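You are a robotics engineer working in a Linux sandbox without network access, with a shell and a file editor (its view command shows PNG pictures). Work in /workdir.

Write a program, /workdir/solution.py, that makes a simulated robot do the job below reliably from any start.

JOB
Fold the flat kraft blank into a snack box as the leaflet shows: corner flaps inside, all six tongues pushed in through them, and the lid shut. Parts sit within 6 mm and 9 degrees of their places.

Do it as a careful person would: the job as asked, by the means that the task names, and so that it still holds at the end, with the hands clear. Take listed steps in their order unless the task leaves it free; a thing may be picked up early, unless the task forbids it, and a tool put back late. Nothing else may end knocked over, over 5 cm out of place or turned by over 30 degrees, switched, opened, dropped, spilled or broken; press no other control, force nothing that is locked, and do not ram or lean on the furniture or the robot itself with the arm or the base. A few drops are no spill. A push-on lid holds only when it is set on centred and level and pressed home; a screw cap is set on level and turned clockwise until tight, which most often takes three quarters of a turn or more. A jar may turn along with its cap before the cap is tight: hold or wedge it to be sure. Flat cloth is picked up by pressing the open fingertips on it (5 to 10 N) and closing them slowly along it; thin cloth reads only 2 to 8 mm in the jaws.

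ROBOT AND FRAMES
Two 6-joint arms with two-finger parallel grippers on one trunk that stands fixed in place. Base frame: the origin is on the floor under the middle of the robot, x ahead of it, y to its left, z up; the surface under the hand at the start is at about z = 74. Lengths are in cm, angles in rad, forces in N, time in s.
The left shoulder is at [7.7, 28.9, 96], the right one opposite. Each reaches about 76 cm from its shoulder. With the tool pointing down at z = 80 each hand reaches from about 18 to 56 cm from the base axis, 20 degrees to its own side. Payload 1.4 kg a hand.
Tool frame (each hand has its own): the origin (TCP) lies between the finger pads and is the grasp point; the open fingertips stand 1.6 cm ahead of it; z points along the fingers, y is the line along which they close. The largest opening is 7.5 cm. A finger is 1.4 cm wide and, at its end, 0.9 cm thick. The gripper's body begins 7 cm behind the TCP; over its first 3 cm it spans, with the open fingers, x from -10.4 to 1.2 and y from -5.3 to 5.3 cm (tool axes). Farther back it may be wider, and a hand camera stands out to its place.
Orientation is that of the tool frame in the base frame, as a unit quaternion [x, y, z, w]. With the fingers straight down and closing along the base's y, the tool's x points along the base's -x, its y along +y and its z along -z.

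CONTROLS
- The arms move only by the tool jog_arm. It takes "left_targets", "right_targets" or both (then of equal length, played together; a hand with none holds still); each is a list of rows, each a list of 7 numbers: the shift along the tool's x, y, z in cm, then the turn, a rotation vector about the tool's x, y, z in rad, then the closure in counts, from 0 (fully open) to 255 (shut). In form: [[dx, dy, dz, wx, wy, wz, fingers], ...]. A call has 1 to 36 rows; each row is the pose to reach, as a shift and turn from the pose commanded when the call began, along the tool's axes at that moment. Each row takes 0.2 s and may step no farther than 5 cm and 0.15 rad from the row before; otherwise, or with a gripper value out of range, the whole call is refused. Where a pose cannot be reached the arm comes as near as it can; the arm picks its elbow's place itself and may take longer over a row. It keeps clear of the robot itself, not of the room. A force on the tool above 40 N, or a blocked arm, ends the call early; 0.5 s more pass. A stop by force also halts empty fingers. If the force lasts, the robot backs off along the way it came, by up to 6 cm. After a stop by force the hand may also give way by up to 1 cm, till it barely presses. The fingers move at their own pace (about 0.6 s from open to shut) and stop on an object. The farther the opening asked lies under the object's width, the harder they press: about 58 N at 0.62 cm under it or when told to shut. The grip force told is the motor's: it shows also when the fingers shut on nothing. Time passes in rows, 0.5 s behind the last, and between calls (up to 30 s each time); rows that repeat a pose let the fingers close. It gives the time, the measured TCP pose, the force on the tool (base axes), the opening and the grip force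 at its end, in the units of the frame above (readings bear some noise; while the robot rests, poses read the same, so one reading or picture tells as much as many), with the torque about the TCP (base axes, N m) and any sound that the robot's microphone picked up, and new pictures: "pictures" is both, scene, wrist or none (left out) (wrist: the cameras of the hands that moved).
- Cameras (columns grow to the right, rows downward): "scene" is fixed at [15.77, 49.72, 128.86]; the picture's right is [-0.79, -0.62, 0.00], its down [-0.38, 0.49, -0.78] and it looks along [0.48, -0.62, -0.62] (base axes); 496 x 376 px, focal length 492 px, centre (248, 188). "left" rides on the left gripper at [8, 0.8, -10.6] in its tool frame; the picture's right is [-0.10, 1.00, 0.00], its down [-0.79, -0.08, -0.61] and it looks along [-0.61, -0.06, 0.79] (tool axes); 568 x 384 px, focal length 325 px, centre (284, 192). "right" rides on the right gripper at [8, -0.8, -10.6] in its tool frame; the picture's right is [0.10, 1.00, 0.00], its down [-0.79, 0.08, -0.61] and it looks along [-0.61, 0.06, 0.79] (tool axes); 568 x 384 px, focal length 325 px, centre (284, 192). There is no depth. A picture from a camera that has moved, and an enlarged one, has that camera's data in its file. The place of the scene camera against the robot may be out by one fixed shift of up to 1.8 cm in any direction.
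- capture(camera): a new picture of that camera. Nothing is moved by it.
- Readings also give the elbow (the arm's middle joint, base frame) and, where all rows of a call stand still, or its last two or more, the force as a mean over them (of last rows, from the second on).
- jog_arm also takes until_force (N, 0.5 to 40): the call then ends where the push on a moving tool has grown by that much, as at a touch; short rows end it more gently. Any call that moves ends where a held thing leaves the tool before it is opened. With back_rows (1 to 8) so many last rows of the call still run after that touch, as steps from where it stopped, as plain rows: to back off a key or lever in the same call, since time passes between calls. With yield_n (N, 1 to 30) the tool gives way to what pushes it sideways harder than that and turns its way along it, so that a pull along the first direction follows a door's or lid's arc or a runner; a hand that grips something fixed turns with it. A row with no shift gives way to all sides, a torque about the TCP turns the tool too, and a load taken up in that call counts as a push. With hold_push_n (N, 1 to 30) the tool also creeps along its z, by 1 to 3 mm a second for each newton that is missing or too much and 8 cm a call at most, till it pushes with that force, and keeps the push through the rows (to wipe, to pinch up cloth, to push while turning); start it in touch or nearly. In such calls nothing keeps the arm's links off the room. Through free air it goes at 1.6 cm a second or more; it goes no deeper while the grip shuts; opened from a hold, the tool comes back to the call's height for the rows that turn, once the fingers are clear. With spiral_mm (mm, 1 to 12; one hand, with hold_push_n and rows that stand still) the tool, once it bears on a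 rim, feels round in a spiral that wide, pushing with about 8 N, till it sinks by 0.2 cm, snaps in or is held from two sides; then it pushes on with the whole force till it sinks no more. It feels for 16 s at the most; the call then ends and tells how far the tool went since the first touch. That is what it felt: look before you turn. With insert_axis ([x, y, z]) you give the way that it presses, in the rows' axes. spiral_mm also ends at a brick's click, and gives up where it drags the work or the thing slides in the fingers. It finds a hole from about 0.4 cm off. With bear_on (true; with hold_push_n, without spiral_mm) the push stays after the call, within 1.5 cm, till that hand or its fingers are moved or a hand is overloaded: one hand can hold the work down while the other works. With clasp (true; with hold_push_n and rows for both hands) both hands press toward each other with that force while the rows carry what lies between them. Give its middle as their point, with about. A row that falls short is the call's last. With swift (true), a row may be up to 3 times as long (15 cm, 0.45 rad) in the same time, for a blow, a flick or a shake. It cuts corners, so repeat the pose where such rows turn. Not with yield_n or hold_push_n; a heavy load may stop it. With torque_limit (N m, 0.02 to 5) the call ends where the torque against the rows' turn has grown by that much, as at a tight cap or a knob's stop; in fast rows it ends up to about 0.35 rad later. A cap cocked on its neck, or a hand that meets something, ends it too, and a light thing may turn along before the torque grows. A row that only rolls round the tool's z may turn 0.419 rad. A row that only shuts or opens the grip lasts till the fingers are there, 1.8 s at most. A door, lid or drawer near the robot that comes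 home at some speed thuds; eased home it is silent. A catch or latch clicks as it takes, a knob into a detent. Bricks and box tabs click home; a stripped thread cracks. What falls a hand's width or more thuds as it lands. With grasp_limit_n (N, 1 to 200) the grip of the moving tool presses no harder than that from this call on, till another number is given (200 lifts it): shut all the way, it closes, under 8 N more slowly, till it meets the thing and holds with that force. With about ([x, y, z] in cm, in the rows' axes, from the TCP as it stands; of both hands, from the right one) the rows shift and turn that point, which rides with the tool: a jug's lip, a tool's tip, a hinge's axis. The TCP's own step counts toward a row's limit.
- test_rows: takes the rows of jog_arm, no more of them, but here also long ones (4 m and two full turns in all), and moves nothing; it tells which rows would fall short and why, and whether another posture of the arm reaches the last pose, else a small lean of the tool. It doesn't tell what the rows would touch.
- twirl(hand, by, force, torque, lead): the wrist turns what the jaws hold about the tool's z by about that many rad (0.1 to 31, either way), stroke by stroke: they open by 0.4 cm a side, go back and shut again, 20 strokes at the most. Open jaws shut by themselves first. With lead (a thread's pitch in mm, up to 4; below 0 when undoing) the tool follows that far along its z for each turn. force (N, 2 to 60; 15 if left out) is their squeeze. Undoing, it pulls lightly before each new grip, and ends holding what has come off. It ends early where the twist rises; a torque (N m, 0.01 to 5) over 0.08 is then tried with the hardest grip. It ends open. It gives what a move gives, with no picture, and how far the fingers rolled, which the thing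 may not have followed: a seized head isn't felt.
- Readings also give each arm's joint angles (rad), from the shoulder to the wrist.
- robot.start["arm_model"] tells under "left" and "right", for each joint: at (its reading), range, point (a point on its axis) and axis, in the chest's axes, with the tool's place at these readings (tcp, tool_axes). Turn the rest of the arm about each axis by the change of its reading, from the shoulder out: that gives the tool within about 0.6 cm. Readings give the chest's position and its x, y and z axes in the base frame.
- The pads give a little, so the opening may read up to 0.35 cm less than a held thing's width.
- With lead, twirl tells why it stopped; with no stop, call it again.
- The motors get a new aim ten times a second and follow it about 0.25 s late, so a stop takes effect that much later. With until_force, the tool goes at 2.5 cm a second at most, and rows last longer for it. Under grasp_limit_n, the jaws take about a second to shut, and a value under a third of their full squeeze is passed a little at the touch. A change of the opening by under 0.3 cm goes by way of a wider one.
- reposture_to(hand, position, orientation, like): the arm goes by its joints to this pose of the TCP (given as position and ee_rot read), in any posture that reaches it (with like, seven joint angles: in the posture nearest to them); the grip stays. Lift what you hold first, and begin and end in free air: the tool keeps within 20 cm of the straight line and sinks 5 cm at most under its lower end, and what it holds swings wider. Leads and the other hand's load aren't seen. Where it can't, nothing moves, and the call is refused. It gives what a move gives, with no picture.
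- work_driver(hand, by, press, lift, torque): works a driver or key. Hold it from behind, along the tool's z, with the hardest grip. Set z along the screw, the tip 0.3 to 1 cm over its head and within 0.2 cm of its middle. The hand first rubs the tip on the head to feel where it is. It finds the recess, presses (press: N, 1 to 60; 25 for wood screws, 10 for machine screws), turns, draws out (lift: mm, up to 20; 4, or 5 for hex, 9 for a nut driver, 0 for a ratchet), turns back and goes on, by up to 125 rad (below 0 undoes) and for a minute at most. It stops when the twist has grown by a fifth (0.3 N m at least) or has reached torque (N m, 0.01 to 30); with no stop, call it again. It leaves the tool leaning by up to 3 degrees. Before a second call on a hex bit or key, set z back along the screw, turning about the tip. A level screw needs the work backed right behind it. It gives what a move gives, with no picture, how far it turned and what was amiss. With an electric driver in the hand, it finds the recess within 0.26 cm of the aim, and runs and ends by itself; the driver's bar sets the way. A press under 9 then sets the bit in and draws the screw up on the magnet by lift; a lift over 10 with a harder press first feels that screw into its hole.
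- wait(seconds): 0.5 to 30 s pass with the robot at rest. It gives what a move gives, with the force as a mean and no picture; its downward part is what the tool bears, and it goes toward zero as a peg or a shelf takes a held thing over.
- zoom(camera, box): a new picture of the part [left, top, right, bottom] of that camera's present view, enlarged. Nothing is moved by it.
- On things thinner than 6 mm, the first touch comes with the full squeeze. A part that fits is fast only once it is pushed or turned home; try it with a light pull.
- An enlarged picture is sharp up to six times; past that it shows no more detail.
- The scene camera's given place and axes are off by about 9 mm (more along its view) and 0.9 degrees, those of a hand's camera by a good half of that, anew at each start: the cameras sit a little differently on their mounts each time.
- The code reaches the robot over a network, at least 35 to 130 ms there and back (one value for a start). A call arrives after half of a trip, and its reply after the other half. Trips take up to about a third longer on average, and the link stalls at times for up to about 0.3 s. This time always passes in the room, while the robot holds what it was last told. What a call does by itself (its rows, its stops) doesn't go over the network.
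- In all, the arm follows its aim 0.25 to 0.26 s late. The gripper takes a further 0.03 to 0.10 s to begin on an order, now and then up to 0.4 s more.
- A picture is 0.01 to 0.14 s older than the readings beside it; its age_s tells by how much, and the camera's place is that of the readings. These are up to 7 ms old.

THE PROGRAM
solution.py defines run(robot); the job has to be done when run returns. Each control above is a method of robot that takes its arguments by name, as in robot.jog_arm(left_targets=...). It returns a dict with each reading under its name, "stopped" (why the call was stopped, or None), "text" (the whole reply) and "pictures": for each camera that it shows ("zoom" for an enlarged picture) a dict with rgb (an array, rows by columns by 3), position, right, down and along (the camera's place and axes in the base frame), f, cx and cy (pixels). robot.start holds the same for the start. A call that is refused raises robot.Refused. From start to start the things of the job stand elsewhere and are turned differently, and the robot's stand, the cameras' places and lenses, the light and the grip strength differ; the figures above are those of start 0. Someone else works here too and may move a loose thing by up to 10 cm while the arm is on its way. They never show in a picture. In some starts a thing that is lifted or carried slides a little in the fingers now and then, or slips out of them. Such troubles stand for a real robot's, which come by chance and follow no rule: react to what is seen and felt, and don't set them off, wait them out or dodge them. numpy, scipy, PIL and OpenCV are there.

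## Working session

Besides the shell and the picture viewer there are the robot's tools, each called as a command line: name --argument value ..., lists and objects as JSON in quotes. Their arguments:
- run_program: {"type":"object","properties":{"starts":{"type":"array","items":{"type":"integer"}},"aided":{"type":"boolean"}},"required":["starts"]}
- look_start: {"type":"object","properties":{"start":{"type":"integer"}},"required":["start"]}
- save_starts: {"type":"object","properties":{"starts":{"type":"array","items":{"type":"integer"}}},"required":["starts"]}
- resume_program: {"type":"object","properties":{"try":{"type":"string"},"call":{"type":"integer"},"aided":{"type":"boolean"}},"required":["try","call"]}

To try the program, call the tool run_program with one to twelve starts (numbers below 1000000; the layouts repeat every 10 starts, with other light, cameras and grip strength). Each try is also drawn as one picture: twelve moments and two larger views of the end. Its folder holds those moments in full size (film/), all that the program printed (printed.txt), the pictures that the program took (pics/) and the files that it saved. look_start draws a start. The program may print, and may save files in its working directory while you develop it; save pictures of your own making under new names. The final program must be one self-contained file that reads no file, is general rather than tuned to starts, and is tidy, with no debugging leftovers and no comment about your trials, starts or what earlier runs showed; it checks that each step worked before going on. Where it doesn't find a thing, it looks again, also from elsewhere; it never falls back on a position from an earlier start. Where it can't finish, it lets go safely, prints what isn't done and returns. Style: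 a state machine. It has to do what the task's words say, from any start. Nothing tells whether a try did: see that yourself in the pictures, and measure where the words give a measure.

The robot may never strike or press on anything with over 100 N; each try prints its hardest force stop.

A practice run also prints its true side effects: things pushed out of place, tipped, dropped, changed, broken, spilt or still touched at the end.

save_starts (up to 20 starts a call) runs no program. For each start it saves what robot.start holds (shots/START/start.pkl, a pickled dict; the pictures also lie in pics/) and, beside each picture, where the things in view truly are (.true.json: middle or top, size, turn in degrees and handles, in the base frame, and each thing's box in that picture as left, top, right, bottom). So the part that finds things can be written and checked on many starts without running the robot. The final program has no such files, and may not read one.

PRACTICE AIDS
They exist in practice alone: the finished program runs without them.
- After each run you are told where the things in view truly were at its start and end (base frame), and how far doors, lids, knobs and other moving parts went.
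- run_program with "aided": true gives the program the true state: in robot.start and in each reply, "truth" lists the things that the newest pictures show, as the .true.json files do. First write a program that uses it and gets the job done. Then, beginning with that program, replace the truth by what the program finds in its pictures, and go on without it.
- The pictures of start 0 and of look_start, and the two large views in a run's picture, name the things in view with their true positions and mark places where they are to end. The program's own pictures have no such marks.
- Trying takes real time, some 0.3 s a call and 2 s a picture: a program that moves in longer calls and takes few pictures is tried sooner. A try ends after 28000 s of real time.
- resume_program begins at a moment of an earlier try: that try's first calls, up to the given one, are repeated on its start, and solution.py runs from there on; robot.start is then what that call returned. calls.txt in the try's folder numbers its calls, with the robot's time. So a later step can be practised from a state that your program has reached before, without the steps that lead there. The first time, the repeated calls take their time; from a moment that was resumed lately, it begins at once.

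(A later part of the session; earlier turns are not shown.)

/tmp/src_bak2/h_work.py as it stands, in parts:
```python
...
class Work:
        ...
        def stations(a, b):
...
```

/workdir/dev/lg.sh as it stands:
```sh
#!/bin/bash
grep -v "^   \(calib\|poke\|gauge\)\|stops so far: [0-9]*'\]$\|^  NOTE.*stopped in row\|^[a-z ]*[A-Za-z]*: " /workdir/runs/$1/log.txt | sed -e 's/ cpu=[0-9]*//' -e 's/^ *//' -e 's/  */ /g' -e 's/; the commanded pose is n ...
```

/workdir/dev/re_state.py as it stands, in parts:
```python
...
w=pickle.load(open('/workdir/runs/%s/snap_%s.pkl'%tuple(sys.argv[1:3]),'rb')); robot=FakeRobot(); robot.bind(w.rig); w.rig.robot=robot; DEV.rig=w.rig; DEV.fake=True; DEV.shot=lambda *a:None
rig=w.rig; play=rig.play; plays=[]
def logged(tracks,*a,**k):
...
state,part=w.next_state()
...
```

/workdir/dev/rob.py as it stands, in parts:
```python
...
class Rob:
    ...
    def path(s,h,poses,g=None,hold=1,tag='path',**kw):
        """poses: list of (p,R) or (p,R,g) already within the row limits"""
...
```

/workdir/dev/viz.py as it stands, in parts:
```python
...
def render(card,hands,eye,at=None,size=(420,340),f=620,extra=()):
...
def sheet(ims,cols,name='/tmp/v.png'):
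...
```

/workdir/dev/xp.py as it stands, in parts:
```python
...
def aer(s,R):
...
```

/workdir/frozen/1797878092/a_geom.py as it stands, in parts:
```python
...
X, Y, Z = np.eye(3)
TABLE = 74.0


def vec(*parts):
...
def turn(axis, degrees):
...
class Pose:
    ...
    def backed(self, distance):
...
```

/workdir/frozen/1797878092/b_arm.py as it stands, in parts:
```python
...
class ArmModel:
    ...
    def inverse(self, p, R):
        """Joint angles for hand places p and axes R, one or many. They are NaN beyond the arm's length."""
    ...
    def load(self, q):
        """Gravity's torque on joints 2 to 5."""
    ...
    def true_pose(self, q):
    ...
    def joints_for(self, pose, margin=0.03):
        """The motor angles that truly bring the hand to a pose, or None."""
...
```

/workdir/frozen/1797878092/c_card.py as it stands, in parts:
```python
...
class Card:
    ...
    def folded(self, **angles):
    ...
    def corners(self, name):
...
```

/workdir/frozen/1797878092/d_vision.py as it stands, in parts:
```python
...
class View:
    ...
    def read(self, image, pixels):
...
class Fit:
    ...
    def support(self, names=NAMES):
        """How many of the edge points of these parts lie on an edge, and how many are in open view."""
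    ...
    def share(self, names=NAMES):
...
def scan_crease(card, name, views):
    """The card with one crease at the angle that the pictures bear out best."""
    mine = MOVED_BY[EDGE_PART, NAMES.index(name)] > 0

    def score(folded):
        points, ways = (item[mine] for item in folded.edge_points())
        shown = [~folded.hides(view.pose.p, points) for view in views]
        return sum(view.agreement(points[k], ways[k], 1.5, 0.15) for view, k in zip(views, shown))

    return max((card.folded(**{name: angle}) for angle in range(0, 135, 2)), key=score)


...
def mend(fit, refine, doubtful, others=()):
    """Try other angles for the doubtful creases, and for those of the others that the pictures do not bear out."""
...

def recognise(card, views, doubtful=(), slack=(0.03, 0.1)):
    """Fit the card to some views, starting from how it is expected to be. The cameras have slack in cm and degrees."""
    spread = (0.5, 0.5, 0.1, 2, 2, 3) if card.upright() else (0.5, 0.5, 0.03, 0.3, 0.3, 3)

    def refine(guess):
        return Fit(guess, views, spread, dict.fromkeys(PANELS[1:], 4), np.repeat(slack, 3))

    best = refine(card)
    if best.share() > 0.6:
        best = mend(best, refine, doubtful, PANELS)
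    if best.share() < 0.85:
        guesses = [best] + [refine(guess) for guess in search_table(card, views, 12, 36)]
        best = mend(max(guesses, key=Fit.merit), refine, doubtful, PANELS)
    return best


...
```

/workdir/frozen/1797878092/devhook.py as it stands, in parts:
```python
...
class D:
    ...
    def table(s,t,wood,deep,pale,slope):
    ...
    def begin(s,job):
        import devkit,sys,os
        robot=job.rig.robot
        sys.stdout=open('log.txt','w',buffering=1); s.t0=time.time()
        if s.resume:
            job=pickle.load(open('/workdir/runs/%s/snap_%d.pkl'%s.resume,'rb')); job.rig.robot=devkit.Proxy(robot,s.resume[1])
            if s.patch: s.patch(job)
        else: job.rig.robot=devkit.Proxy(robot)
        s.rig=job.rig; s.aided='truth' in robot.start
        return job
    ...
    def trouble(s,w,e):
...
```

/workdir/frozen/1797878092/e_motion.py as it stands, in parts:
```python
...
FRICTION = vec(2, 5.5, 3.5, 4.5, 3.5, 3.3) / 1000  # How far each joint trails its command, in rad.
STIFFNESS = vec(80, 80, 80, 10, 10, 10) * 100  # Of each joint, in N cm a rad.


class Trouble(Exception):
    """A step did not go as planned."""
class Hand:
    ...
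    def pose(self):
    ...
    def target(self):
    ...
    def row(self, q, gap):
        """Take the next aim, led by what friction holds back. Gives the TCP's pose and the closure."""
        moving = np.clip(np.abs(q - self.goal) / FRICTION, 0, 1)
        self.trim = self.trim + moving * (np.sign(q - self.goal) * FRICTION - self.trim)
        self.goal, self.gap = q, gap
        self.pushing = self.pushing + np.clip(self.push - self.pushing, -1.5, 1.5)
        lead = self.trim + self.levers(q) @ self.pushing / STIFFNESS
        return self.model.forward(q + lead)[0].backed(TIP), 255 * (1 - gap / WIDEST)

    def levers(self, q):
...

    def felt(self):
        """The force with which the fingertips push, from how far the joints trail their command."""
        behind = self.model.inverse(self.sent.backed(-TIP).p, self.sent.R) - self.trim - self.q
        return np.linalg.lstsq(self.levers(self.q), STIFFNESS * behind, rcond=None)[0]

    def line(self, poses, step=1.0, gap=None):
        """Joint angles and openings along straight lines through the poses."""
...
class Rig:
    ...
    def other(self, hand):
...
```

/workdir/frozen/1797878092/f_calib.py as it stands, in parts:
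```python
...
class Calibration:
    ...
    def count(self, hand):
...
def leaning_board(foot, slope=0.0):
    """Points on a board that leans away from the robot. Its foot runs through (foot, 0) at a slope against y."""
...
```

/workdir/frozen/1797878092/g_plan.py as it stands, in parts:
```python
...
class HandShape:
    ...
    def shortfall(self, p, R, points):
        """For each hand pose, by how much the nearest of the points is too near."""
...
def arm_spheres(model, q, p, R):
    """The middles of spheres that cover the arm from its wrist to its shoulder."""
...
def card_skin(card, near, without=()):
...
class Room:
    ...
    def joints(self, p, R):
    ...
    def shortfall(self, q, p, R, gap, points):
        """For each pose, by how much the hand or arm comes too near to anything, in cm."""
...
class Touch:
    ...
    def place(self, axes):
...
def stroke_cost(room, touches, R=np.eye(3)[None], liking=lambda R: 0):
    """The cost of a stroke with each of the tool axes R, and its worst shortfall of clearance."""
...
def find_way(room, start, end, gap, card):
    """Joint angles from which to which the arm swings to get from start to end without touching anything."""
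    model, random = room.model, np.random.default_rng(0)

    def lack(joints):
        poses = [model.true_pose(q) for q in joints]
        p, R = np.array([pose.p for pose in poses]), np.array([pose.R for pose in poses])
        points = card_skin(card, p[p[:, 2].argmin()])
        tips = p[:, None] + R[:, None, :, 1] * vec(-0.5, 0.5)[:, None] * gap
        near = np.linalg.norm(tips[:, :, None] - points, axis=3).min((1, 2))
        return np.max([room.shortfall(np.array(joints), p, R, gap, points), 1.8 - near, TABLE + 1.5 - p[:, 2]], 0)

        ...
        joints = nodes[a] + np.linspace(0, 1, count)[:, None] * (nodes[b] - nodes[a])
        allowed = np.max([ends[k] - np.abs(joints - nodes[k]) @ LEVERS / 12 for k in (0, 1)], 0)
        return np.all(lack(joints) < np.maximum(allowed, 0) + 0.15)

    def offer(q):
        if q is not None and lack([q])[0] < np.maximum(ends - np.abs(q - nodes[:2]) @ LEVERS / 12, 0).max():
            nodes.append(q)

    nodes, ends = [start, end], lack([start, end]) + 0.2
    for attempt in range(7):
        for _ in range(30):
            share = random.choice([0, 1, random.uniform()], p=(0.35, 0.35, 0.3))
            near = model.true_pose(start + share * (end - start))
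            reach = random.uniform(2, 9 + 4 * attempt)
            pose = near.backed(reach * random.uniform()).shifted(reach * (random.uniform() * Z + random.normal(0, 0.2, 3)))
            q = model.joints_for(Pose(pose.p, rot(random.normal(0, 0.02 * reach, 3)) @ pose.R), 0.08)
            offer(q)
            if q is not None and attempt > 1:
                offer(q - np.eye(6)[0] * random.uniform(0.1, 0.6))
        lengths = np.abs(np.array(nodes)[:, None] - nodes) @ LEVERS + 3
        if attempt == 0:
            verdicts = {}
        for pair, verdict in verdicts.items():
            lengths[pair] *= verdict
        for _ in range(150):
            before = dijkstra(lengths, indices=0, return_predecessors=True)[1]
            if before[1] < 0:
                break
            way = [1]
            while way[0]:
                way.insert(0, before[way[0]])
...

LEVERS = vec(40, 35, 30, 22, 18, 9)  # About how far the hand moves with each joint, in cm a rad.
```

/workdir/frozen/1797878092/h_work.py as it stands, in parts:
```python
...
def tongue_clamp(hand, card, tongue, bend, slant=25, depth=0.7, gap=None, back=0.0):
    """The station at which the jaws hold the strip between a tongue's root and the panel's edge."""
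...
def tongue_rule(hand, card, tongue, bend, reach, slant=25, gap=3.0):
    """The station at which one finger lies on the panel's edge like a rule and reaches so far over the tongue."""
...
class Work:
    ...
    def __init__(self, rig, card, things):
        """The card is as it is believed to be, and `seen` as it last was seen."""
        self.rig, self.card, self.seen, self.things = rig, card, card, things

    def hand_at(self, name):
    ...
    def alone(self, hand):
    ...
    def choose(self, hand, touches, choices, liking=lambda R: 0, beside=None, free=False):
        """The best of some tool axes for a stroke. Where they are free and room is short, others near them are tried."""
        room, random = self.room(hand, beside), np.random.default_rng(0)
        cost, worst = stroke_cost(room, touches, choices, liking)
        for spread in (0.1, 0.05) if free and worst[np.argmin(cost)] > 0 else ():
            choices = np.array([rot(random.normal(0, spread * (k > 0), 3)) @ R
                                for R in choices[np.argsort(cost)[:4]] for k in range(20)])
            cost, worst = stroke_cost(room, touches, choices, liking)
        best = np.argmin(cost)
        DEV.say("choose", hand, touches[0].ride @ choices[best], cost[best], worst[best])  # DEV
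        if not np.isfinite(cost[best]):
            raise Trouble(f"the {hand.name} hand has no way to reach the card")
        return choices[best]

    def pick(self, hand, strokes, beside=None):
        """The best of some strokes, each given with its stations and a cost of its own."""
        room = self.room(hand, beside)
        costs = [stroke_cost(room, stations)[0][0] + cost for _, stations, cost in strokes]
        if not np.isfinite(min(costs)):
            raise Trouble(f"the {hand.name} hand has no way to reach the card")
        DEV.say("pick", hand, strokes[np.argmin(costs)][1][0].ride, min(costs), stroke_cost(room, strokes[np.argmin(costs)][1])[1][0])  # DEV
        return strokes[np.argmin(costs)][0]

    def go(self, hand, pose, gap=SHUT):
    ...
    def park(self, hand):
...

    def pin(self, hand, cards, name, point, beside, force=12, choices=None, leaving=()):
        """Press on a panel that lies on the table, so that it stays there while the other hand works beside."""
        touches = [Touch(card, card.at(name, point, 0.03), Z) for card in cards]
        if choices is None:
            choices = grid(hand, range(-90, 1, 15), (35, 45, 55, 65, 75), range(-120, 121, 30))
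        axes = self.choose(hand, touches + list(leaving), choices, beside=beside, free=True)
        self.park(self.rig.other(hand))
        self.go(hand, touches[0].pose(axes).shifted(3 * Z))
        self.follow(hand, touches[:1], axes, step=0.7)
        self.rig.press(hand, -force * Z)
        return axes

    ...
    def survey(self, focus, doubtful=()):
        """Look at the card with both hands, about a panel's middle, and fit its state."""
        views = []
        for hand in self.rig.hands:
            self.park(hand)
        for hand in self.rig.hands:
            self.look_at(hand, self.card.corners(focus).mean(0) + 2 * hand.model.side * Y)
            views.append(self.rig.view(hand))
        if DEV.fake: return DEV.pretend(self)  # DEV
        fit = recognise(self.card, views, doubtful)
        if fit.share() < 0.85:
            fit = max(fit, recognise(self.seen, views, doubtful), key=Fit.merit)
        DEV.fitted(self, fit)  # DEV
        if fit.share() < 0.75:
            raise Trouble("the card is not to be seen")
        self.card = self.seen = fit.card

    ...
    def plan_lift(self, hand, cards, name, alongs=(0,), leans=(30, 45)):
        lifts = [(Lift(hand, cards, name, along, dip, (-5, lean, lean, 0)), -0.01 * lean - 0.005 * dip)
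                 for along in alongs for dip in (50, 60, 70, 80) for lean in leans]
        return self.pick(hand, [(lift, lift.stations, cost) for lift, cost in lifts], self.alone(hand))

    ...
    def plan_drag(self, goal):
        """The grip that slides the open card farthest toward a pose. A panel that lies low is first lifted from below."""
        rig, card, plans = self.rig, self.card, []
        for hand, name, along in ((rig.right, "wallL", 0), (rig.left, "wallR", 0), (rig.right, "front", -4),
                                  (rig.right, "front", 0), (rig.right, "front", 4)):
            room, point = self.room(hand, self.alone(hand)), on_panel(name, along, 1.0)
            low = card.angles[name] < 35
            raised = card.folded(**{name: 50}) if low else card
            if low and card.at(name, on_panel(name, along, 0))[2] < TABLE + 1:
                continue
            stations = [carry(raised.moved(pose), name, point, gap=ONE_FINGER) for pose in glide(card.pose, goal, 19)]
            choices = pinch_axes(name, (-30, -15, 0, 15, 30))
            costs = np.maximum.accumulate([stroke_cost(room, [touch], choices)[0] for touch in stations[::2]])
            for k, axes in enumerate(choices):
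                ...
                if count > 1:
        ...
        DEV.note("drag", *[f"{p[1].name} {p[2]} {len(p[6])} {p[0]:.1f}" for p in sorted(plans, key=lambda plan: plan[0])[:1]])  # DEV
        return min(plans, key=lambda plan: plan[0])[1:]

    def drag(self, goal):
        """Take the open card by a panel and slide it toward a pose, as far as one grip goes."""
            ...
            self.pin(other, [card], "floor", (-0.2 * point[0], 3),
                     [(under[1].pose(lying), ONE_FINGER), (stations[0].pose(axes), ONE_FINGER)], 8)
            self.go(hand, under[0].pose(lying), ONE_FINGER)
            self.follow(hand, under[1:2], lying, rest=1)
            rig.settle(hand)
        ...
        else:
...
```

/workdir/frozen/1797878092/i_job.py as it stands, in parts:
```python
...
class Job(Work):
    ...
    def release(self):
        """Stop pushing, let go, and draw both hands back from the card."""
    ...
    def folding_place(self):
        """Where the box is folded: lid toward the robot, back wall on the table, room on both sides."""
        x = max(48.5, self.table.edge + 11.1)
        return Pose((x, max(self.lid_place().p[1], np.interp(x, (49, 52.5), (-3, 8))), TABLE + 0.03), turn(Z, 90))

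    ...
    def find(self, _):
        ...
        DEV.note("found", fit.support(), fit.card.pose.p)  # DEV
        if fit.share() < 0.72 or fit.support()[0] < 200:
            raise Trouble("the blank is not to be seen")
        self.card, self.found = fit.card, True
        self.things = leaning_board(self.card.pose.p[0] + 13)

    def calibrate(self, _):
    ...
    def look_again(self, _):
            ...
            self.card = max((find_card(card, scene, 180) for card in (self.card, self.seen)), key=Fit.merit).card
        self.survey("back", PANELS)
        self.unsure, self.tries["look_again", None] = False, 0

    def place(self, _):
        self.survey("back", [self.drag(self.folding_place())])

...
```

```bash
cd /workdir; for a in "071_start10 131" "071_start12 156" "071_start14 153" "071_start14 179" "071_start14 207" "071_start14 235" "071_start14 306" "071_start10 104"; do echo $a; python3 dev/re_state.py $a "$(cat /tmp/lead.txt)" 2>&1 | tail -3; done; grep -h "blocked" runs/071_start10/log.txt | head -3; grep -n "135\|134" runs/071_start10/calls.txt | head -5 | cut -c1-600
```

```text
071_start10 131
  press right [ -0.  -0. -12.] (-30, 45, 90) shift 12.19 angle 0.349 [ 0.    0.09  0.05  0.21 -0.05  0.04]
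071_start12 156
  press right [ -0.  -0. -12.] (-34, 43, 91) shift 13.90 angle 0.373 [ 0.    0.1   0.06  0.21 -0.05  0.04]
071_start14 153
  press right [ -0.  -0. -12.] (-10, 49, -20) shift 11.96 angle 0.321 [ 0.    0.1   0.06  0.16 -0.03 -0.01]
071_start14 179
  press left [ -0.  -0. -12.] (-90, 75, -90) shift 4.18 angle 0.102 [ 0.    0.06  0.03 -0.02  0.07 -0.01]
071_start14 207
  press right [ -0.  -0. -12.] (-30, 55, -30) shift 9.13 angle 0.271 [ 0.    0.07  0.05  0.15  0.   -0.01]
071_start14 235
  press right [ -0.  -0. -12.] (-45, 65, -30) shift 8.35 angle 0.221 [ 0.    0.08  0.05  0.09  0.03 -0.01]
071_start14 306
  press right [ -0.  -0. -12.] (-60, 65, 0) shift 8.12 angle 0.213 [0.   0.08 0.05 0.08 0.01 0.  ]
071_start10 104
  press left [ -0.  -0. -12.] (-45, 65, -30) shift 8.48 angle 0.224 [ 0.    0.09  0.05  0.09  0.04 -0.01]
  NOTE 135 stopped in row 9 (right hand): the arm was blocked (hand on something outside); the commanded pose is now the measured one ['stops so far: 1', 'stopped in row 9 (right hand): the arm was blocked (hand on something outside); the commanded pose is now the measured one']
TROUBLE 135 a move ended early: stopped in row 9 (right hand): the arm was blocked (hand on something outside); the commanded pose is now the measured one < set_corner_flap set_upright fold pin press play
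set corner flap frontflapR: a move ended early: stopped in row 9 (right hand): the arm was blocked (hand on something outside); the commanded pose is now the measured one
84:84 135.0 s jog_arm
134:134 229.8 s jog_arm
135:135 232.6 s jog_arm
```

```bash
cd /workdir; cat dev/scan.py; ls /tmp/table*.pkl; cat dev/dry2.py
```

```text
"""Feasibility of single states over places.  usage: scan.py LAYOUT STAGE xs ys"""
import sys,os,io,contextlib,copy as cp; sys.path.insert(0,'/workdir/dev'); os.chdir('/tmp/dry')
from xp import *
k=int(sys.argv[1]); stages=sys.argv[2].split(','); xs,ys=[[float(v) for v in a.split(',')] for a in sys.argv[3:5]]
card,table=pickle.load(open(f'/tmp/table{k}.pkl','rb')); DEV.shot=lambda *a:None
exec('\n'.join(sys.argv[5:]))
F=dict.fromkeys(CORNER_FLAPS,86); W=F|dict(wallL=60,wallR=60,fronttongueL=65,fronttongueR=65,backtongueL=65,backtongueR=65,front=9)
B=W|dict(floor=88,front=88,wallL=90,wallR=90); S=B|dict(skirtL=87,skirtR=87); L=S|dict(lidflapL=94,lidflapR=94,lip=9); T=L|dict(lip=84,lidtongueR=40)
ST={'ffL':('set_corner_flap','frontflapL',{}),'ffR':('set_corner_flap','frontflapR',{}),'bfL':('set_corner_flap','backflapL',{}),'bfR':('set_corner_flap','backflapR',{}),
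 'wL':('prepare_wall','wallL',F|dict(wallR=60)),'wR':('prepare_wall','wallR',F),'roll':('roll_up',None,W),'doorL':('shut_wall','wallL',B|dict(wallL=60)),'doorR':('shut_wall','wallR',B|dict(wallR=60)),
 'slide':('slide_out',None,B),'sL':('set_skirt','skirtL',B),'sR':('set_skirt','skirtR',B),'lfL':('set_lid_flap','lidflapL',S),'lfR':('set_lid_flap','lidflapR',S),
 'ltR':('push_lid_tongue','lidtongueR',L),'ltL':('push_lid_tongue','lidtongueL',T),'up':('stand_up',None,T)}
for name in stages:
    f,part,ang=ST[name]; print(name)
    for x in xs:
        row=[]
        for y in ys:
            robot=FakeRobot(); rig=start(f'069_start1{k}',48,robot)['rig']; rig.robot=robot
            w=Job(rig); w.table=table; w.things=table.things; w.card=w.seen=Card(Pose((x,y,74.03),turn(Z,90)),AS_CUT|ang); log=[]
            DEV.say=lambda tag,h,R,c,wo:log.append((c,wo))
            try:
                with contextlib.redirect_stdout(io.StringIO()):
                    w.park(rig.left); w.park(rig.right); getattr(w,f)(part)
                    if name=='up': w.shut_lid(None); w.press_lip(None)
                row.append('%4.1f/%4.1f'%(max([c for c,_ in log]),max([c for _,c in log])))
            except Trouble as e: row.append(('X '+str(e)[4:5]+' '+str(e).split('hand ')[-1].replace('has ','').replace('finds ',''))[:9].ljust(9))
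        print('  ',x,*row,sep=' | ')
/tmp/table0.pkl
/tmp/table1.pkl
/tmp/table2.pkl
/tmp/table3.pkl
/tmp/table4.pkl
/tmp/table5.pkl
/tmp/table7.pkl
/tmp/table8.pkl
/tmp/table9.pkl
"""Dry-run the state machine on a layout with its real calibration and table.  usage: dry2.py LAYOUT [statements]"""
import sys,os; sys.path.insert(0,'/workdir/dev'); os.makedirs('/tmp/dry',exist_ok=True); os.chdir('/tmp/dry')
from xp import *
k=int(sys.argv[1]); robot=FakeRobot()
o=start(f'069_start1{k}',48,robot); rig=o['rig']; rig.robot=robot
card,table=pickle.load(open(f'/tmp/table{k}.pkl','rb'))
w=Job(rig); w.card=w.seen=card; w.table=table; w.things=table.things; DEV.verbose=False; DEV.shot=lambda *a:None
exec('\n'.join(sys.argv[2:]))
print('goal',w.folding_place().p,w.lid_place().p)
try: print(w.run())
except StopIteration: pass
print('rows',robot.rows)
if DEV.shots: sheet(DEV.shots,3)
```

```bash
cd /workdir; (time python3 dev/scan.py 4 ffL 52.5 -2,0,2,4,6,8 "AS_CUT['wallL']=25") 2>&1 | tail -6 & python3 dev/scan.py 4 ffL 52.5 -2,0,2,4,6,8 "AS_CUT['wallL']=8"; wait; python3 dev/scan.py 4 ffR 52.5 -2,0,2,4,6,8 "AS_CUT['frontflapL']=86" &  python3 dev/scan.py 4 wL,wR 52.5 0,2,4,6,8 ; wait
```

```text
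ffL
   | 52.5 | -0.2/-0.7 | -0.2/-0.7 | -0.2/-0.7 | -0.2/-0.7 | -0.2/-0.2 | -0.2/-0.2
ffL
   | 52.5 | -0.2/-0.7 | -0.2/-0.7 | -0.2/-0.7 | -0.2/-0.7 |  4.0/ 1.4 |  4.0/ 1.4

real	0m7.832s
user	0m7.614s
sys	0m0.183s
ffR
   | 52.5 | -0.1/-0.2 | -0.1/-0.2 | -0.1/-0.2 | -0.1/-0.2 | -0.1/-0.4 | -0.1/-0.4
wL
   | 52.5 | -0.3/-0.9 | -0.3/-0.9 | -0.3/-0.9 | -0.3/-0.9 | -0.3/-0.9
wR
   | 52.5 | -0.3/-0.9 | -0.2/-0.8 | -0.2/-0.8 | -0.1/-0.8 | -0.1/-0.8
```

```bash
cd /workdir; sed -i 's/for dip in (50, 60, 70, 80) for lean in leans/for dip in (50, 55, 60, 70, 80) for lean in leans/' src/h_work.py; python3 dev/scan.py 4 ffL 52,52.5,53.2 4,5,6,7,8 "AS_CUT['wallL']=25" &  python3 dev/scan.py 4 roll 52,52.5,53.2 3,4,5,6,7,8; wait
```

```text
ffL
   | 52.0 | -0.2/-0.7 | -0.2/-0.7 |  0.3/ 0.3 |  0.3/ 0.3 |  0.3/ 0.3
   | 52.5 | -0.2/-0.7 |  0.3/ 0.3 |  0.3/ 0.3 |  0.3/ 0.3 |  0.4/ 0.3
   | 53.2 |  0.3/ 0.3 |  0.3/ 0.3 |  0.3/ 0.3 |  0.5/ 0.3 |  4.0/ 1.4
roll
   | 52.0 |  3.0/ 0.5 |  1.2/-0.1 |  1.2/-0.1 |  1.1/-0.1 |  1.1/-0.0 |  1.1/-0.1
   | 52.5 |  4.1/ 0.8 | X l canno |  1.3/-0.1 |  1.2/-0.1 |  1.1/-0.1 |  1.1/-0.1
   | 53.2 |  4.8/ 1.0 |  4.2/ 0.8 |  4.1/ 0.8 |  2.9/ 0.4 |  1.3/-0.1 |  1.2/-0.1
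```

```bash
cd /workdir; dev/lg.sh 071_start19 | cut -c1-300 | head -8; ls runs/071_start19/snap* | head -4; cat > /tmp/t.txt <<'E'
plan=w.plan_drag(w.folding_place()); hand,name,point,axes,under,stations=plan
lying=stations[0].ride@axes; print(aer(-1,lying), [t.pose(lying).p for t in under])
room=w.room(hand,w.alone(hand))
for t in under:
    p,R=t.place(lying[None]); q=room.joints(p,R); print(q, room.shortfall(q,p,R,t.gap,card_skin(t.card,p[0],t.without)))
try: state(part)
except Trouble as e: print(e)
room=w.room(hand)
for t in under:
    p,R=t.place(lying[None]); q=room.joints(p,R); print(q, room.shortfall(q,p,R,t.gap,card_skin(t.card,p[0],t.without)))
print(hand.goal, rig.left.target.p, aer(1,rig.left.target.R))
DEV.shots=[]; import viz; sheet([viz.render(w.card,[(rig.left.target,0),(under[0].pose(lying),2.5)],e,at=w.card.corners('floor').mean(0)) for e in ((-45,-10,30),(0,-50,20),(1,0,70))],3)
E
python3 dev/re_state.py 071_start19 $(ls runs/071_start19/snap* | sed 's/.*snap_//;s/.pkl//' | sort -n | sed -n 3p) "$(cat /tmp/t.txt)"
```

```text
0 find t=0; found [1091 1122] [46.53 -5.18 74.03]; 
1 calibrate t=11; sight (799, 804) [0.01 0.02 0.07]; TABLE edge 31.0 end 29.0 foot 67.8 slope 0.04 low 396 ymax -18.0; 
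80 place t=229; drag right wallL 13 -7.5; TROUBLE 84 the right hand finds no free way < place drag go; 
90 look_again t=294; SEEN 98 t=312 (1516, 1554) [45.5 -3.8] -22.2; 
98 place t=312; drag right wallL 13 -7.5; TROUBLE 102 the right hand finds no free way < place drag go; 
108 look_again t=375; SEEN 116 t=394 (1515, 1555) [45.4 -3.7] -22.3; 
116 place t=394; drag right wallL 13 -7.5; TROUBLE 120 the right hand finds no free way < place drag go; 
runs/071_start19/snap_0.pkl
runs/071_start19/snap_1.pkl
runs/071_start19/snap_108.pkl
runs/071_start19/snap_116.pkl
   drag right wallL 13 -7.5
(22, 50, 90) [array([33.57,  0.95, 78.22]), array([33.57,  0.95, 75.46]), array([35.29,  0.25, 75.46])]
[[ 1.17  0.84  1.53  0.68  2.27 -0.07]] [-1.9]
[[ 1.17  0.91  1.54  0.61  2.27 -0.07]] [-0.56]
[[ 1.13  0.9   1.55  0.57  2.27 -0.12]] [-0.56]
   drag right wallL 13 -7.5
   choose L (-15, 75, -60) -0.3/-0.9
the right hand finds no free way
[[ 1.17  0.84  1.53  0.68  2.27 -0.07]] [-0.74]
[[ 1.17  0.91  1.54  0.61  2.27 -0.07]] [-0.56]
[[ 1.13  0.9   1.55  0.57  2.27 -0.12]] [-0.56]
[ 0.24 -0.06  2.13  0.76  1.54 -0.14] [49.03 -2.1  74.35] (-15, 75, -60)
```

```bash
cd /workdir; cat > /tmp/t.txt <<'E'
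import time,g_plan
plan=w.plan_drag(w.folding_place()); hand,name,point,axes,under,stations=plan
lying=stations[0].ride@axes
try: state(part)
except Trouble as e: print(e)
end=hand.joints_for(under[0].pose(lying))
for tag,room in (('pinned',w.room(hand)),('alone',w.room(hand,w.alone(hand)))):
    js=hand.goal+np.linspace(0,1,11)[:,None]*(end-hand.goal); P=[hand.model.true_pose(q) for q in js]; p=np.array([x.p for x in P]); R=np.array([x.R for x in P])
    print(tag,room.shortfall(js,p,R,2.5,card_skin(w.card,p[-1])))
    t=time.time(); print(find_way(room,hand.goal,end,2.5,w.card),time.time()-t)
print(p)
arm=arm_spheres(hand.model,js,p,R); print(arm[:,0], arm[-1])
E
python3 dev/re_state.py 071_start19 80 "$(cat /tmp/t.txt)"
```

```text
   drag right wallL 13 -7.5
   drag right wallL 13 -7.5
   choose L (-15, 75, -60) -0.3/-0.9
the right hand finds no free way
pinned [-4.55 -4.55 -4.55 -2.8  -0.37  1.62  4.82  3.47  1.93 -0.54 -0.75]
None 14.175235748291016
alone [-4.27 -4.23 -4.55 -4.5  -3.79 -4.12 -4.55 -4.55 -2.88 -0.99 -1.62]
[array([ 1.17,  0.84,  1.53,  0.68,  2.27, -0.07])] 0.10536599159240723
[[ 33.   -24.    90.  ]
 [ 34.25 -22.33  89.26]
 [ 35.34 -20.38  88.42]
 [ 36.24 -18.17  87.47]
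 [ 36.89 -15.74  86.41]
 [ 37.24 -13.12  85.25]
 [ 37.26 -10.37  84.  ]
 [ 36.92  -7.52  82.66]
 [ 36.2   -4.64  81.25]
 [ 35.08  -1.8   79.77]
 [ 33.57   0.95  78.22]]
[[ 32.56 -24.16 108.74]
 [ 33.84 -21.15 107.97]
 [ 34.74 -17.87 106.99]
 [ 35.21 -14.38 105.8 ]
 [ 35.21 -10.75 104.4 ]
 [ 34.69  -7.05 102.81]
 [ 33.65  -3.38 101.02]
 [ 32.08   0.2   99.05]
 [ 29.99   3.58  96.91]
 [ 27.41   6.69  94.62]
 [ 24.37   9.44  92.18]] [[ 24.37   9.44  92.18]
 [ 27.5   16.82  92.42]
 [ 26.17  13.69  96.63]
 [ 24.11   8.82  99.55]
 [ 22.48   4.96 103.85]
 [ 20.84   1.11 108.15]
 [ 19.21  -2.74 112.46]
 [ 14.48 -10.   113.55]
 [ 12.55 -14.54 109.16]
 [ 10.63 -19.08 104.77]
 [  8.71 -23.62 100.39]]
```

```bash
cd /workdir; grep -H "swept\|ruled" runs/0[45]*/printed.txt runs/06*/printed.txt | sed 's/runs\///;s/_start7\/printed.txt//' | cut -c1-150 | tail -40
```

```text
046:   swept wallR=97.5 fronttongueR=111.8 box=[46.2, -0.1, 74.0] 90.0 t0 gap=0.64
046:   swept wallR=100.3 backtongueR=88.5 box=[46.3, -0.2, 74.0] 89.0 t0 gap=0.63
046:   swept wallL=107.7 fronttongueL=113.4 box=[46.3, -0.1, 74.0] 90.0 t0 gap=0.62
046:   swept wallL=99.4 backtongueL=86.9 box=[46.3, -0.1, 74.0] 90.0 t0 gap=0.63
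047:   swept wallR=97.8 fronttongueR=? box=[46.5, 0.1, 74.0] 89.0 t0 gap=0.63
047:   swept wallR=105.1 backtongueR=95.6 box=[46.4, 0.1, 74.0] 91.0 t0 gap=0.68
047:   swept wallL=84.3 fronttongueL=78.4 box=[46.5, 1.3, 74.0] 94.0 t0 gap=0.53
047:   swept wallL=106.0 backtongueL=71.1 box=[46.5, 1.4, 74.0] 94.0 t0 gap=0.74
050:   swept wallR=88.0 fronttongueR=90.6 box=[46.5, 0.2, 74.0] 90.0 t0 gap=0.6
050:   ruled wallR=73.2 fronttongueR=48.5 box=[46.5, 0.2, 74.0] 90.0 t0 gap=3.02
050:   swept wallR=89.1 backtongueR=79.9 box=[46.5, 0.2, 74.0] 90.0 t0 gap=0.63
050:   ruled wallR=74.7 backtongueR=43.2 box=[46.5, 0.2, 74.0] 90.0 t0 gap=2.98
050:   swept wallL=89.1 fronttongueL=85.9 box=[46.4, 0.2, 74.0] 91.0 t0 gap=0.61
050:   ruled wallL=75.4 fronttongueL=41.8 box=[46.4, 0.2, 74.0] 91.0 t0 gap=2.97
050:   swept wallL=86.6 backtongueL=47.2 box=[46.4, 0.3, 74.0] 91.0 t0 gap=0.73
050:   ruled wallL=70.9 backtongueL=22.0 box=[46.4, 0.3, 74.0] 91.0 t0 gap=2.97
051:   swept wallR=87.6 fronttongueR=89.2 box=[46.5, 0.0, 74.0] 90.0 t0 gap=0.58
051:   ruled wallR=76.0 fronttongueR=45.6 box=[46.5, 0.0, 74.0] 90.0 t0 gap=3.05
051:   swept wallR=92.6 backtongueR=105.0 box=[46.5, 0.0, 74.0] 90.0 t0 gap=0.67
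051:   ruled wallR=75.7 backtongueR=49.2 box=[46.5, 0.0, 74.0] 90.0 t0 gap=2.98
051:   swept wallL=87.6 fronttongueL=89.1 box=[46.5, 0.1, 74.0] 91.0 t0 gap=0.6
051:   ruled wallL=75.2 fronttongueL=? box=[46.5, 0.1, 74.0] 91.0 t0 gap=2.95
051:   swept wallL=88.8 backtongueL=85.6 box=[46.5, 0.1, 74.0] 91.0 t0 gap=0.6
051:   ruled wallL=76.9 backtongueL=46.9 box=[46.5, 0.1, 74.0] 91.0 t0 gap=2.95
```

```bash
cd /workdir; ls runs/071_start14/ runs/071_start14/film; ls runs/071_start14/pics | tr '\n' ' ' | cut -c1-2500
```

```text
runs/071_start14/:
calls.txt
film
film.png
log.txt
map.png
pics
printed.txt
seen_101.pkl
seen_101.png
seen_127.pkl
seen_127.png
seen_153.pkl
seen_153.png
seen_179.pkl
seen_179.png
seen_207.pkl
seen_207.png
seen_235.pkl
seen_235.png
seen_302.pkl
seen_302.png
seen_341.pkl
seen_341.png
seen_381.pkl
seen_381.png
seen_420.pkl
seen_420.png
seen_455.pkl
seen_455.png
seen_495.pkl
seen_495.png
seen_535.pkl
seen_535.png
sight_258.png
sight_273.png
sight_316.png
sight_353.png
sight_394.png
sight_429.png
sight_467.png
sight_507.png
sight_76.png
snap_0.pkl
snap_1.pkl
snap_101.pkl
snap_127.pkl
snap_153.pkl
snap_179.pkl
snap_207.pkl
snap_235.pkl
snap_306.pkl
snap_343.pkl
snap_383.pkl
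snap_422.pkl
snap_457.pkl
snap_497.pkl
snap_539.pkl
snap_76.pkl
solution.py
zoom_backtongueR_306.pkl
zoom_fronttongueR_304.pkl
zoom_fronttongueR_343.pkl
zoom_fronttongueR_383.pkl
zoom_fronttongueR_422.pkl
zoom_fronttongueR_457.pkl
zoom_fronttongueR_497.pkl
zoom_fronttongueR_537.pkl

runs/071_start14/film:
00_0s.png
01_36s.png
02_77s.png
03_124s.png
04_181s.png
05_258s.png
06_362s.png
07_496s.png
08_686s.png
09_803s.png
10_940s.png
11_1036s.png
000_left.json 000_left.png 000_right.json 000_right.png 000_scene.json 000_scene.png 001_scene.json 001_scene.png 008_left.json 008_left.png 012_left.json 012_left.png 015_left.json 015_left.png 019_left.json 019_left.png 023_left.json 023_left.png 026_left.json 026_left.png 030_left.json 030_left.png 033_left.json 033_left.png 037_left.json 037_left.png 042_left.json 042_left.png 045_left.json 045_left.png 051_right.json 051_right.png 055_right.json 055_right.png 058_right.json 058_right.png 062_right.json 062_right.png 067_right.json 067_right.png 070_right.json 070_right.png 074_right.json 074_right.png 078_right.json 078_right.png 081_right.json 081_right.png 085_right.json 085_right.png 088_right.json 088_right.png 093_left.json 093_left.png 120_left.json 120_left.png 123_right.json 123_right.png 151_left.json 151_left.png 154_right.json 154_right.png 181_left.json 181_left.png 184_right.json 184_right.png 210_left.json 210_left.png 213_right.json 213_right.png 239_left.json 239_left.png 244_right.json 244_right.png 271_left.json 271_left.png 274_right.json 274_right.png 299_left.json 299_left.png 315_left.json 315_left.png 341_left.json 341_left.png 346_right.json 346_right.png 348_zoom.json 348_zoom.png 350_zoom.json 350_zoom.png 360_left.json 360_left.png 384_left.json 384_left.png 387_right.json 387_right.png 389_zoom.json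 389_zoom.png 399_left.json 399_left.png 426_left.json 426_left.png 429_right.json 429_right.png 431_zoom.json 431_zoom.png 442_left.json 442_left.png 466_left.json 466_left.png 470_right.json 470_right.png 472_zoom.json 472_zoom.png 479_left.json 479_left.png 503_left.json 503_left.png 506_right.json 506_right.png 508_zoom.json 508_zoom.png 519_left.json 519_left.png 545_left.json 545_left.png 548_right.json 548_right.png 550_zoom.json 550_zoom.png 560_left.json 560_left.png 586_left.json 586_left.png 589_right.json 589_right.png 591_zoom.json 591_zoom.png 594_scene.json 594_scene.png 
```

```bash
cd /workdir; python3 - <<'E'
import re
def sub(f,a,b,n=1):
    s=open(f).read(); assert s.count(a)>=1,(f,a); 
    if n==1: assert s.count(a)==1,(f,a,s.count(a))
    open(f,'w').write(s.replace(a,b))
open('/workdir/dev/ed.py','w').write('''def sub(f,a,b,n=1):
    f='/workdir/src/'+{'a':'a_geom','b':'b_arm','c':'c_card','d':'d_vision','e':'e_motion','f':'f_calib','g':'g_plan','h':'h_work','i':'i_job','v':'devhook'}[f]+'.py'
    s=open(f).read(); assert s.count(a)==n,(f,a,s.count(a))
    open(f,'w').write(s.replace(a,b))
''')
import sys; sys.path.insert(0,'dev'); from ed import sub
sub('g','''

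LEVERS = vec(40, 35, 30, 22, 18, 9)  # About how far the hand moves with each joint, in cm a rad.
''','')
sub('e','''STIFFNESS = vec(80, 80, 80, 10, 10, 10) * 100  # Of each joint, in N cm a rad.
''','''STIFFNESS = vec(80, 80, 80, 10, 10, 10) * 100  # Of each joint, in N cm a rad.
LEVERS = vec(40, 35, 30, 22, 18, 9)  # About how far the hand moves with each joint, in cm a rad.
MOST_LEAD = 8.5  # An arm that trails its command by much more than this, in cm, counts as blocked.
''')
sub('e','''        lead = self.trim + self.levers(q) @ self.pushing / STIFFNESS
''','''        lead = self.levers(q) @ self.pushing / STIFFNESS
        lead = self.trim + lead * MOST_LEAD / max(np.abs(lead) @ LEVERS, MOST_LEAD)
''')
sub('e','''    def felt(self):
        """The force with which the fingertips push, from how far the joints trail their command."""
        behind = self.model.inverse(self.sent.backed(-TIP).p, self.sent.R) - self.trim - self.q
        return np.linalg.lstsq(self.levers(self.q), STIFFNESS * behind, rcond=None)[0]

''','')
sub('a','''TABLE = 74.0
''','''TABLE = 74.0
RANDOM = np.random.default_rng(0)
''')
sub('g','''    model, random = room.model, np.random.default_rng(0)
''','''    model = room.model
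''')
s=open('src/g_plan.py').read().replace('random.choice','RANDOM.choice').replace('random.uniform','RANDOM.uniform').replace('random.normal','RANDOM.normal'); open('src/g_plan.py','w').write(s)
sub('g','''    nodes, ends = [start, end], lack([start, end]) + 0.2
''','''    nodes, ends, verdicts = [start, end], lack([start, end]) + 0.2, {}
''')
sub('g','''        if attempt == 0:
            verdicts = {}
''','')
sub('h','''        """The card is as it is believed to be, and `seen` as it last was seen."""
        self.rig, self.card, self.seen, self.things = rig, card, card, things
''','''        """The card is as it is believed to be, and `seen` as it last was seen. `worked` holds the creases that may
        have changed. `waver` grows with each trouble in a row, and lets other plans than the best have their turn."""
        self.rig, self.card, self.seen, self.things = rig, card, card, things
        self.worked, self.waver = set(), 0

    def best(self, costs, scale=0.4):
        return np.argmin(costs + scale * self.waver * RANDOM.uniform(size=len(costs)))
''')
sub('h','''        room, random = self.room(hand, beside), np.random.default_rng(0)
        cost, worst = stroke_cost(room, touches, choices, liking)''','''        room = self.room(hand, beside)
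        cost, worst = stroke_cost(room, touches, choices, liking)''')
sub('h','rot(random.normal(0, spread * (k > 0), 3))','rot(RANDOM.normal(0, spread * (k > 0), 3))')
sub('h','''        best = np.argmin(cost)
''','''        best = self.best(cost)
''')
sub('h','''        return strokes[np.argmin(costs)][0]
''','''        return strokes[self.best(costs)][0]
''')
sub('h','''    def pin(self, hand, cards, name, point, beside, force=12, choices=None, leaving=()):
        """Press on a panel that lies on the table, so that it stays there while the other hand works beside."""
''','''    def pin(self, hand, cards, name, point, beside, force=12, choices=None, leaving=(), waiting=None):
        """Press on a panel that lies on the table, so that it stays there while the other hand works beside.

        That hand first goes to where it is waiting. A wrist that stands over the fingertips presses hardest."""
''')
sub('h','''        axes = self.choose(hand, touches + list(leaving), choices, beside=beside, free=True)
        self.park(self.rig.other(hand))
''','''        axes = self.choose(hand, touches + list(leaving), choices,
                           lambda R: 0.04 * np.linalg.norm(R[:, :2] @ WRIST_IN_HAND, axis=1), beside, free=True)
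        if waiting:
            self.park(hand)
        self.go(self.rig.other(hand), *waiting or self.alone(hand)[0])
''')
sub('h','''                     [(under[1].pose(lying), ONE_FINGER), (stations[0].pose(axes), ONE_FINGER)], 8)
            self.go(hand, under[0].pose(lying), ONE_FINGER)
''','''                     [(under[1].pose(lying), ONE_FINGER), (stations[0].pose(axes), ONE_FINGER)], 8,
                     waiting=(under[0].pose(lying), ONE_FINGER))
''')
sub('h','''        return min(plans, key=lambda plan: plan[0])[1:]
''','''        return plans[self.best([plan[0] for plan in plans], 2)][1:]
''')
sub('h','''        fit = recognise(self.card, views, doubtful)
        if fit.share() < 0.85:
            fit = max(fit, recognise(self.seen, views, doubtful), key=Fit.merit)
''','''        self.worked.update(doubtful)
        fit = recognise(self.card, views, doubtful, self.worked)
        if fit.share() < 0.85:
            fit = max(fit, recognise(self.seen, views, doubtful, self.worked), key=Fit.merit)
''')
sub('d','''def recognise(card, views, doubtful=(), slack=(0.03, 0.1)):
    """Fit the card to some views, starting from how it is expected to be. The cameras have slack in cm and degrees."""''','''def recognise(card, views, doubtful, others):
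    """Fit the card to some views, starting from how it is expected to be."""''')
sub('d','np.repeat(slack, 3)','np.repeat((0.03, 0.1), 3)')
sub('d','mend(best, refine, doubtful, PANELS)','mend(best, refine, doubtful, others)')
sub('d','refine, doubtful, PANELS)','refine, doubtful, others)')
sub('d','''    """The card with one crease at the angle that the pictures bear out best."""''','''    """The card with one crease at the angle that the pictures bear out best. The lid may droop over the table's edge."""''')
sub('d','range(0, 135, 2)','range(-16 * (name == "lid"), 135, 2)')
sub('i','''            try:
                state(part)
            except Trouble as trouble:
                DEV.trouble(self, trouble)  # DEV
                print(f"{step}: {trouble}")
                self.troubles, self.unsure = self.troubles + 1, True
                self.release()
''','''            try:
                state(part)
                self.waver *= state == self.look_again
            except Trouble as trouble:
                DEV.trouble(self, trouble)  # DEV
                print(f"{step}: {trouble}")
                self.troubles, self.waver, self.unsure = self.troubles + 1, self.waver + 1, True
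                self.worked.update({part} & set(PANELS))
                self.release()
''')
sub('i','''        self.survey("back", PANELS)
''','''        self.survey("back", [name for name in PANELS if self.card.angles[name] != self.seen.angles[name]])
''')
sub('i','[self.drag(self.folding_place())])','[self.drag(self.folding_place()), "lid"])')
sub('i','(49, 52.5), (-3, 8))','(49, 52.5), (-3, 7))')
sub('i','self.table.edge + 11.1','self.table.edge + 11')
sub('i','''        if fit.share() < 0.72 or fit.support()[0] < 200:
            raise Trouble("the blank is not to be seen")
        self.card, self.found = fit.card, True
        self.things = leaning_board(self.card.pose.p[0] + 13)
''','''        if fit.share() > 0.72 and fit.support()[0] > 200:
            self.card, self.found = fit.card, True
            self.things = leaning_board(self.card.pose.p[0] + 13)
''')
sub('v',"job=pickle.load(open('/workdir/runs/%s/snap_%d.pkl'%s.resume,'rb'));","job=pickle.load(open('/workdir/runs/%s/snap_%d.pkl'%s.resume,'rb')); job.__dict__.setdefault('worked',set()); job.__dict__.setdefault('waver',0);")
E
sed -i 's/^rig=w.rig; play=rig.play/w.__dict__.setdefault("worked",set()); w.__dict__.setdefault("waver",0)\nrig=w.rig; play=rig.play/' dev/re_state.py
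for a in "071_start10 131" "071_start12 156" "071_start14 153" "071_start19 80"; do echo $a; python3 dev/re_state.py $a "$(cat /tmp/lead.txt)" 2>&1 | tail -3; done; cat dev/viz.py
```

```text
071_start10 131
  press right [ -0.  -0. -12.] (-24, 64, -30) shift 8.34 angle 0.220 [ 0.    0.08  0.05  0.09  0.02 -0.01]
071_start12 156
  press right [ -0.  -0. -12.] (-35, 43, 88) shift 13.93 angle 0.374 [ 0.    0.1   0.06  0.22 -0.05  0.04]
071_start14 153
  press right [ -0.  -0. -12.] (-36, 42, 86) shift 14.22 angle 0.387 [ 0.    0.1   0.06  0.23 -0.04  0.04]
071_start19 80
  press left [-0. -0. -8.] (-75, 65, 0) shift 4.47 angle 0.115 [ 0.    0.05  0.03  0.03  0.02 -0.  ]
"""Tiny painter's-algorithm renderer of the planned scene."""
from devkit import *
from g_plan import *
def boxfaces(low,high,P):
    c=np.array([[(low,high)[i][0],(low,high)[j][1],(low,high)[k][2]] for i in (0,1) for j in (0,1) for k in (0,1)],float); c=P@c
    return [c[list(f)] for f in ((0,1,3,2),(4,5,7,6),(0,1,5,4),(2,3,7,6),(0,2,6,4),(1,3,7,5))]
def handfaces(P,gap):
    out=[]
    for s in (-1,1):
        for x0,x1,t,z0,z1 in FINGER_STEPS+((-.7,.7,.9,-1.3,0),): out+=boxfaces((x0,s*gap/2,z0),(x1,s*(gap/2+t),z1),P)
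    for x0,x1,h,z0,z1 in BODY_BLOCKS: out+=boxfaces((x0,-h,z0),(x1,h,z1),P)
    return out
def render(card,hands,eye,at=None,size=(420,340),f=620,extra=()):
    at=card.pose.p+[0,0,5] if at is None else at; eye=at+np.array(eye,float)
    R=aim(at-eye,y=-Z+1e-3*X); W,H=size
    im=np.full((H,W,3),255,np.uint8); zb=np.full((H,W),1e9); ids=np.zeros((H,W),int)
    faces=[(card.corners(n),(225,200,160)) for n in PANELS]+[(card.frames[n]@np.c_[o,np.full(len(o),s)],(250,120,60)) for n,o in TONGUES.items() for s in (-.03,.03)]+[(card.frames[n]@np.c_[o,np.full(len(o),s)],(90,60,30)) for n,o in HOLES.items() for s in (-.03,.03)]
    for k,(P,g) in enumerate(hands): faces+=[(fc,[(110,140,230),(120,200,120),(200,120,200)][k%3]) for fc in handfaces(P,g)]
    faces+=list(extra)
    v,u=np.mgrid[:H,:W]; rays=np.stack([(u-W/2)/f,(v-H/2)/f,np.ones((H,W))],-1)
    for i,(c,col) in enumerate(faces):
        c=(c-eye)@R
        if c[:,2].min()<1: continue
        n=np.cross(c[1]-c[0],c[2]-c[1]); 
        if np.linalg.norm(n)<1e-9: continue
        n=unit(n); m=np.zeros((H,W),np.uint8); cv2.fillPoly(m,[np.round((c[:,:2]/c[:,2:]*f+[W/2,H/2])*16).astype(np.int32)],1,shift=4); m=m>0
        d=(c[0]@n)/(rays[m]@n+1e-12); ok=(d<zb[m])&(d>0); idx=tuple(a[ok] for a in np.nonzero(m))
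        zb[idx]=d[ok]; ids[idx]=i+1; im[idx]=np.array(col)*(.55+.45*abs(n@unit([.3,-.5,.8])))
    e=(ids!=np.roll(ids,1,0))|(ids!=np.roll(ids,1,1)); im[e]=im[e]//2
    return im
def sheet(ims,cols,name='/tmp/v.png'):
    ims=list(ims)+[np.full_like(ims[0],255)]*(-len(ims)%cols)
    save(name,np.vstack([np.hstack(ims[i:i+cols]) for i in range(0,len(ims),cols)]))
def descr(R,C=None):
    R=R if C is None else C.R.T@R
    z=R[:,2]; return 'az%.0f el%.0f x%s'%(np.degrees(np.arctan2(z[1],z[0])),np.degrees(np.arcsin(-z[2])),R[:,0].round(1))
class FakeHand:
    def __init__(s,name): s.name=name; s.model=ArmModel(1 if name=='left' else -1)
```

```bash
cd /workdir; cat > /tmp/t.txt <<'E'
import viz
hand=rig.left; tongue='fronttongueR'; c=w.card.folded(wallR=79)
S=[(tongue_clamp(hand,c,tongue,42,gap=2.5),2.5,c),(tongue_clamp(hand,c,tongue,42),None,c.folded(fronttongueR=42)),(tongue_clamp(hand,c.folded(wallR=93),tongue,57),None,c.folded(wallR=93,fronttongueR=57)),(tongue_rule(hand,c,tongue,35,-0.3),3,c.folded(fronttongueR=70)),(tongue_rule(hand,c,tongue,35,1.7),3,c.folded(fronttongueR=45))]
ims=[]
for e in ((25,0,0.1),(3,14,14)):
  for t,g,cc in S:
    cc=cc.folded(frontflapR=0,frontflapL=0,front=0)
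    ims.append(viz.render(cc,[(t.pose(),g or t.gap)],e,at=cc.at('wallR',(12.37,-3.9)),size=(300,300),f=900))
sheet(ims,5); print([aer(1,t.pose().R) for t,_,_ in S],[t.gap for t,_,_ in S])
E
python3 dev/re_state.py 071_start14 235 "$(cat /tmp/t.txt)"
```

```text
[(-60, 33, -72), (-60, 33, -72), (-60, 32, -73), (-57, 39, -68), (-57, 39, -68)] [2.5, np.float64(0.6553784032778524), np.float64(0.796096571394702), 3.0, 3.0]
```

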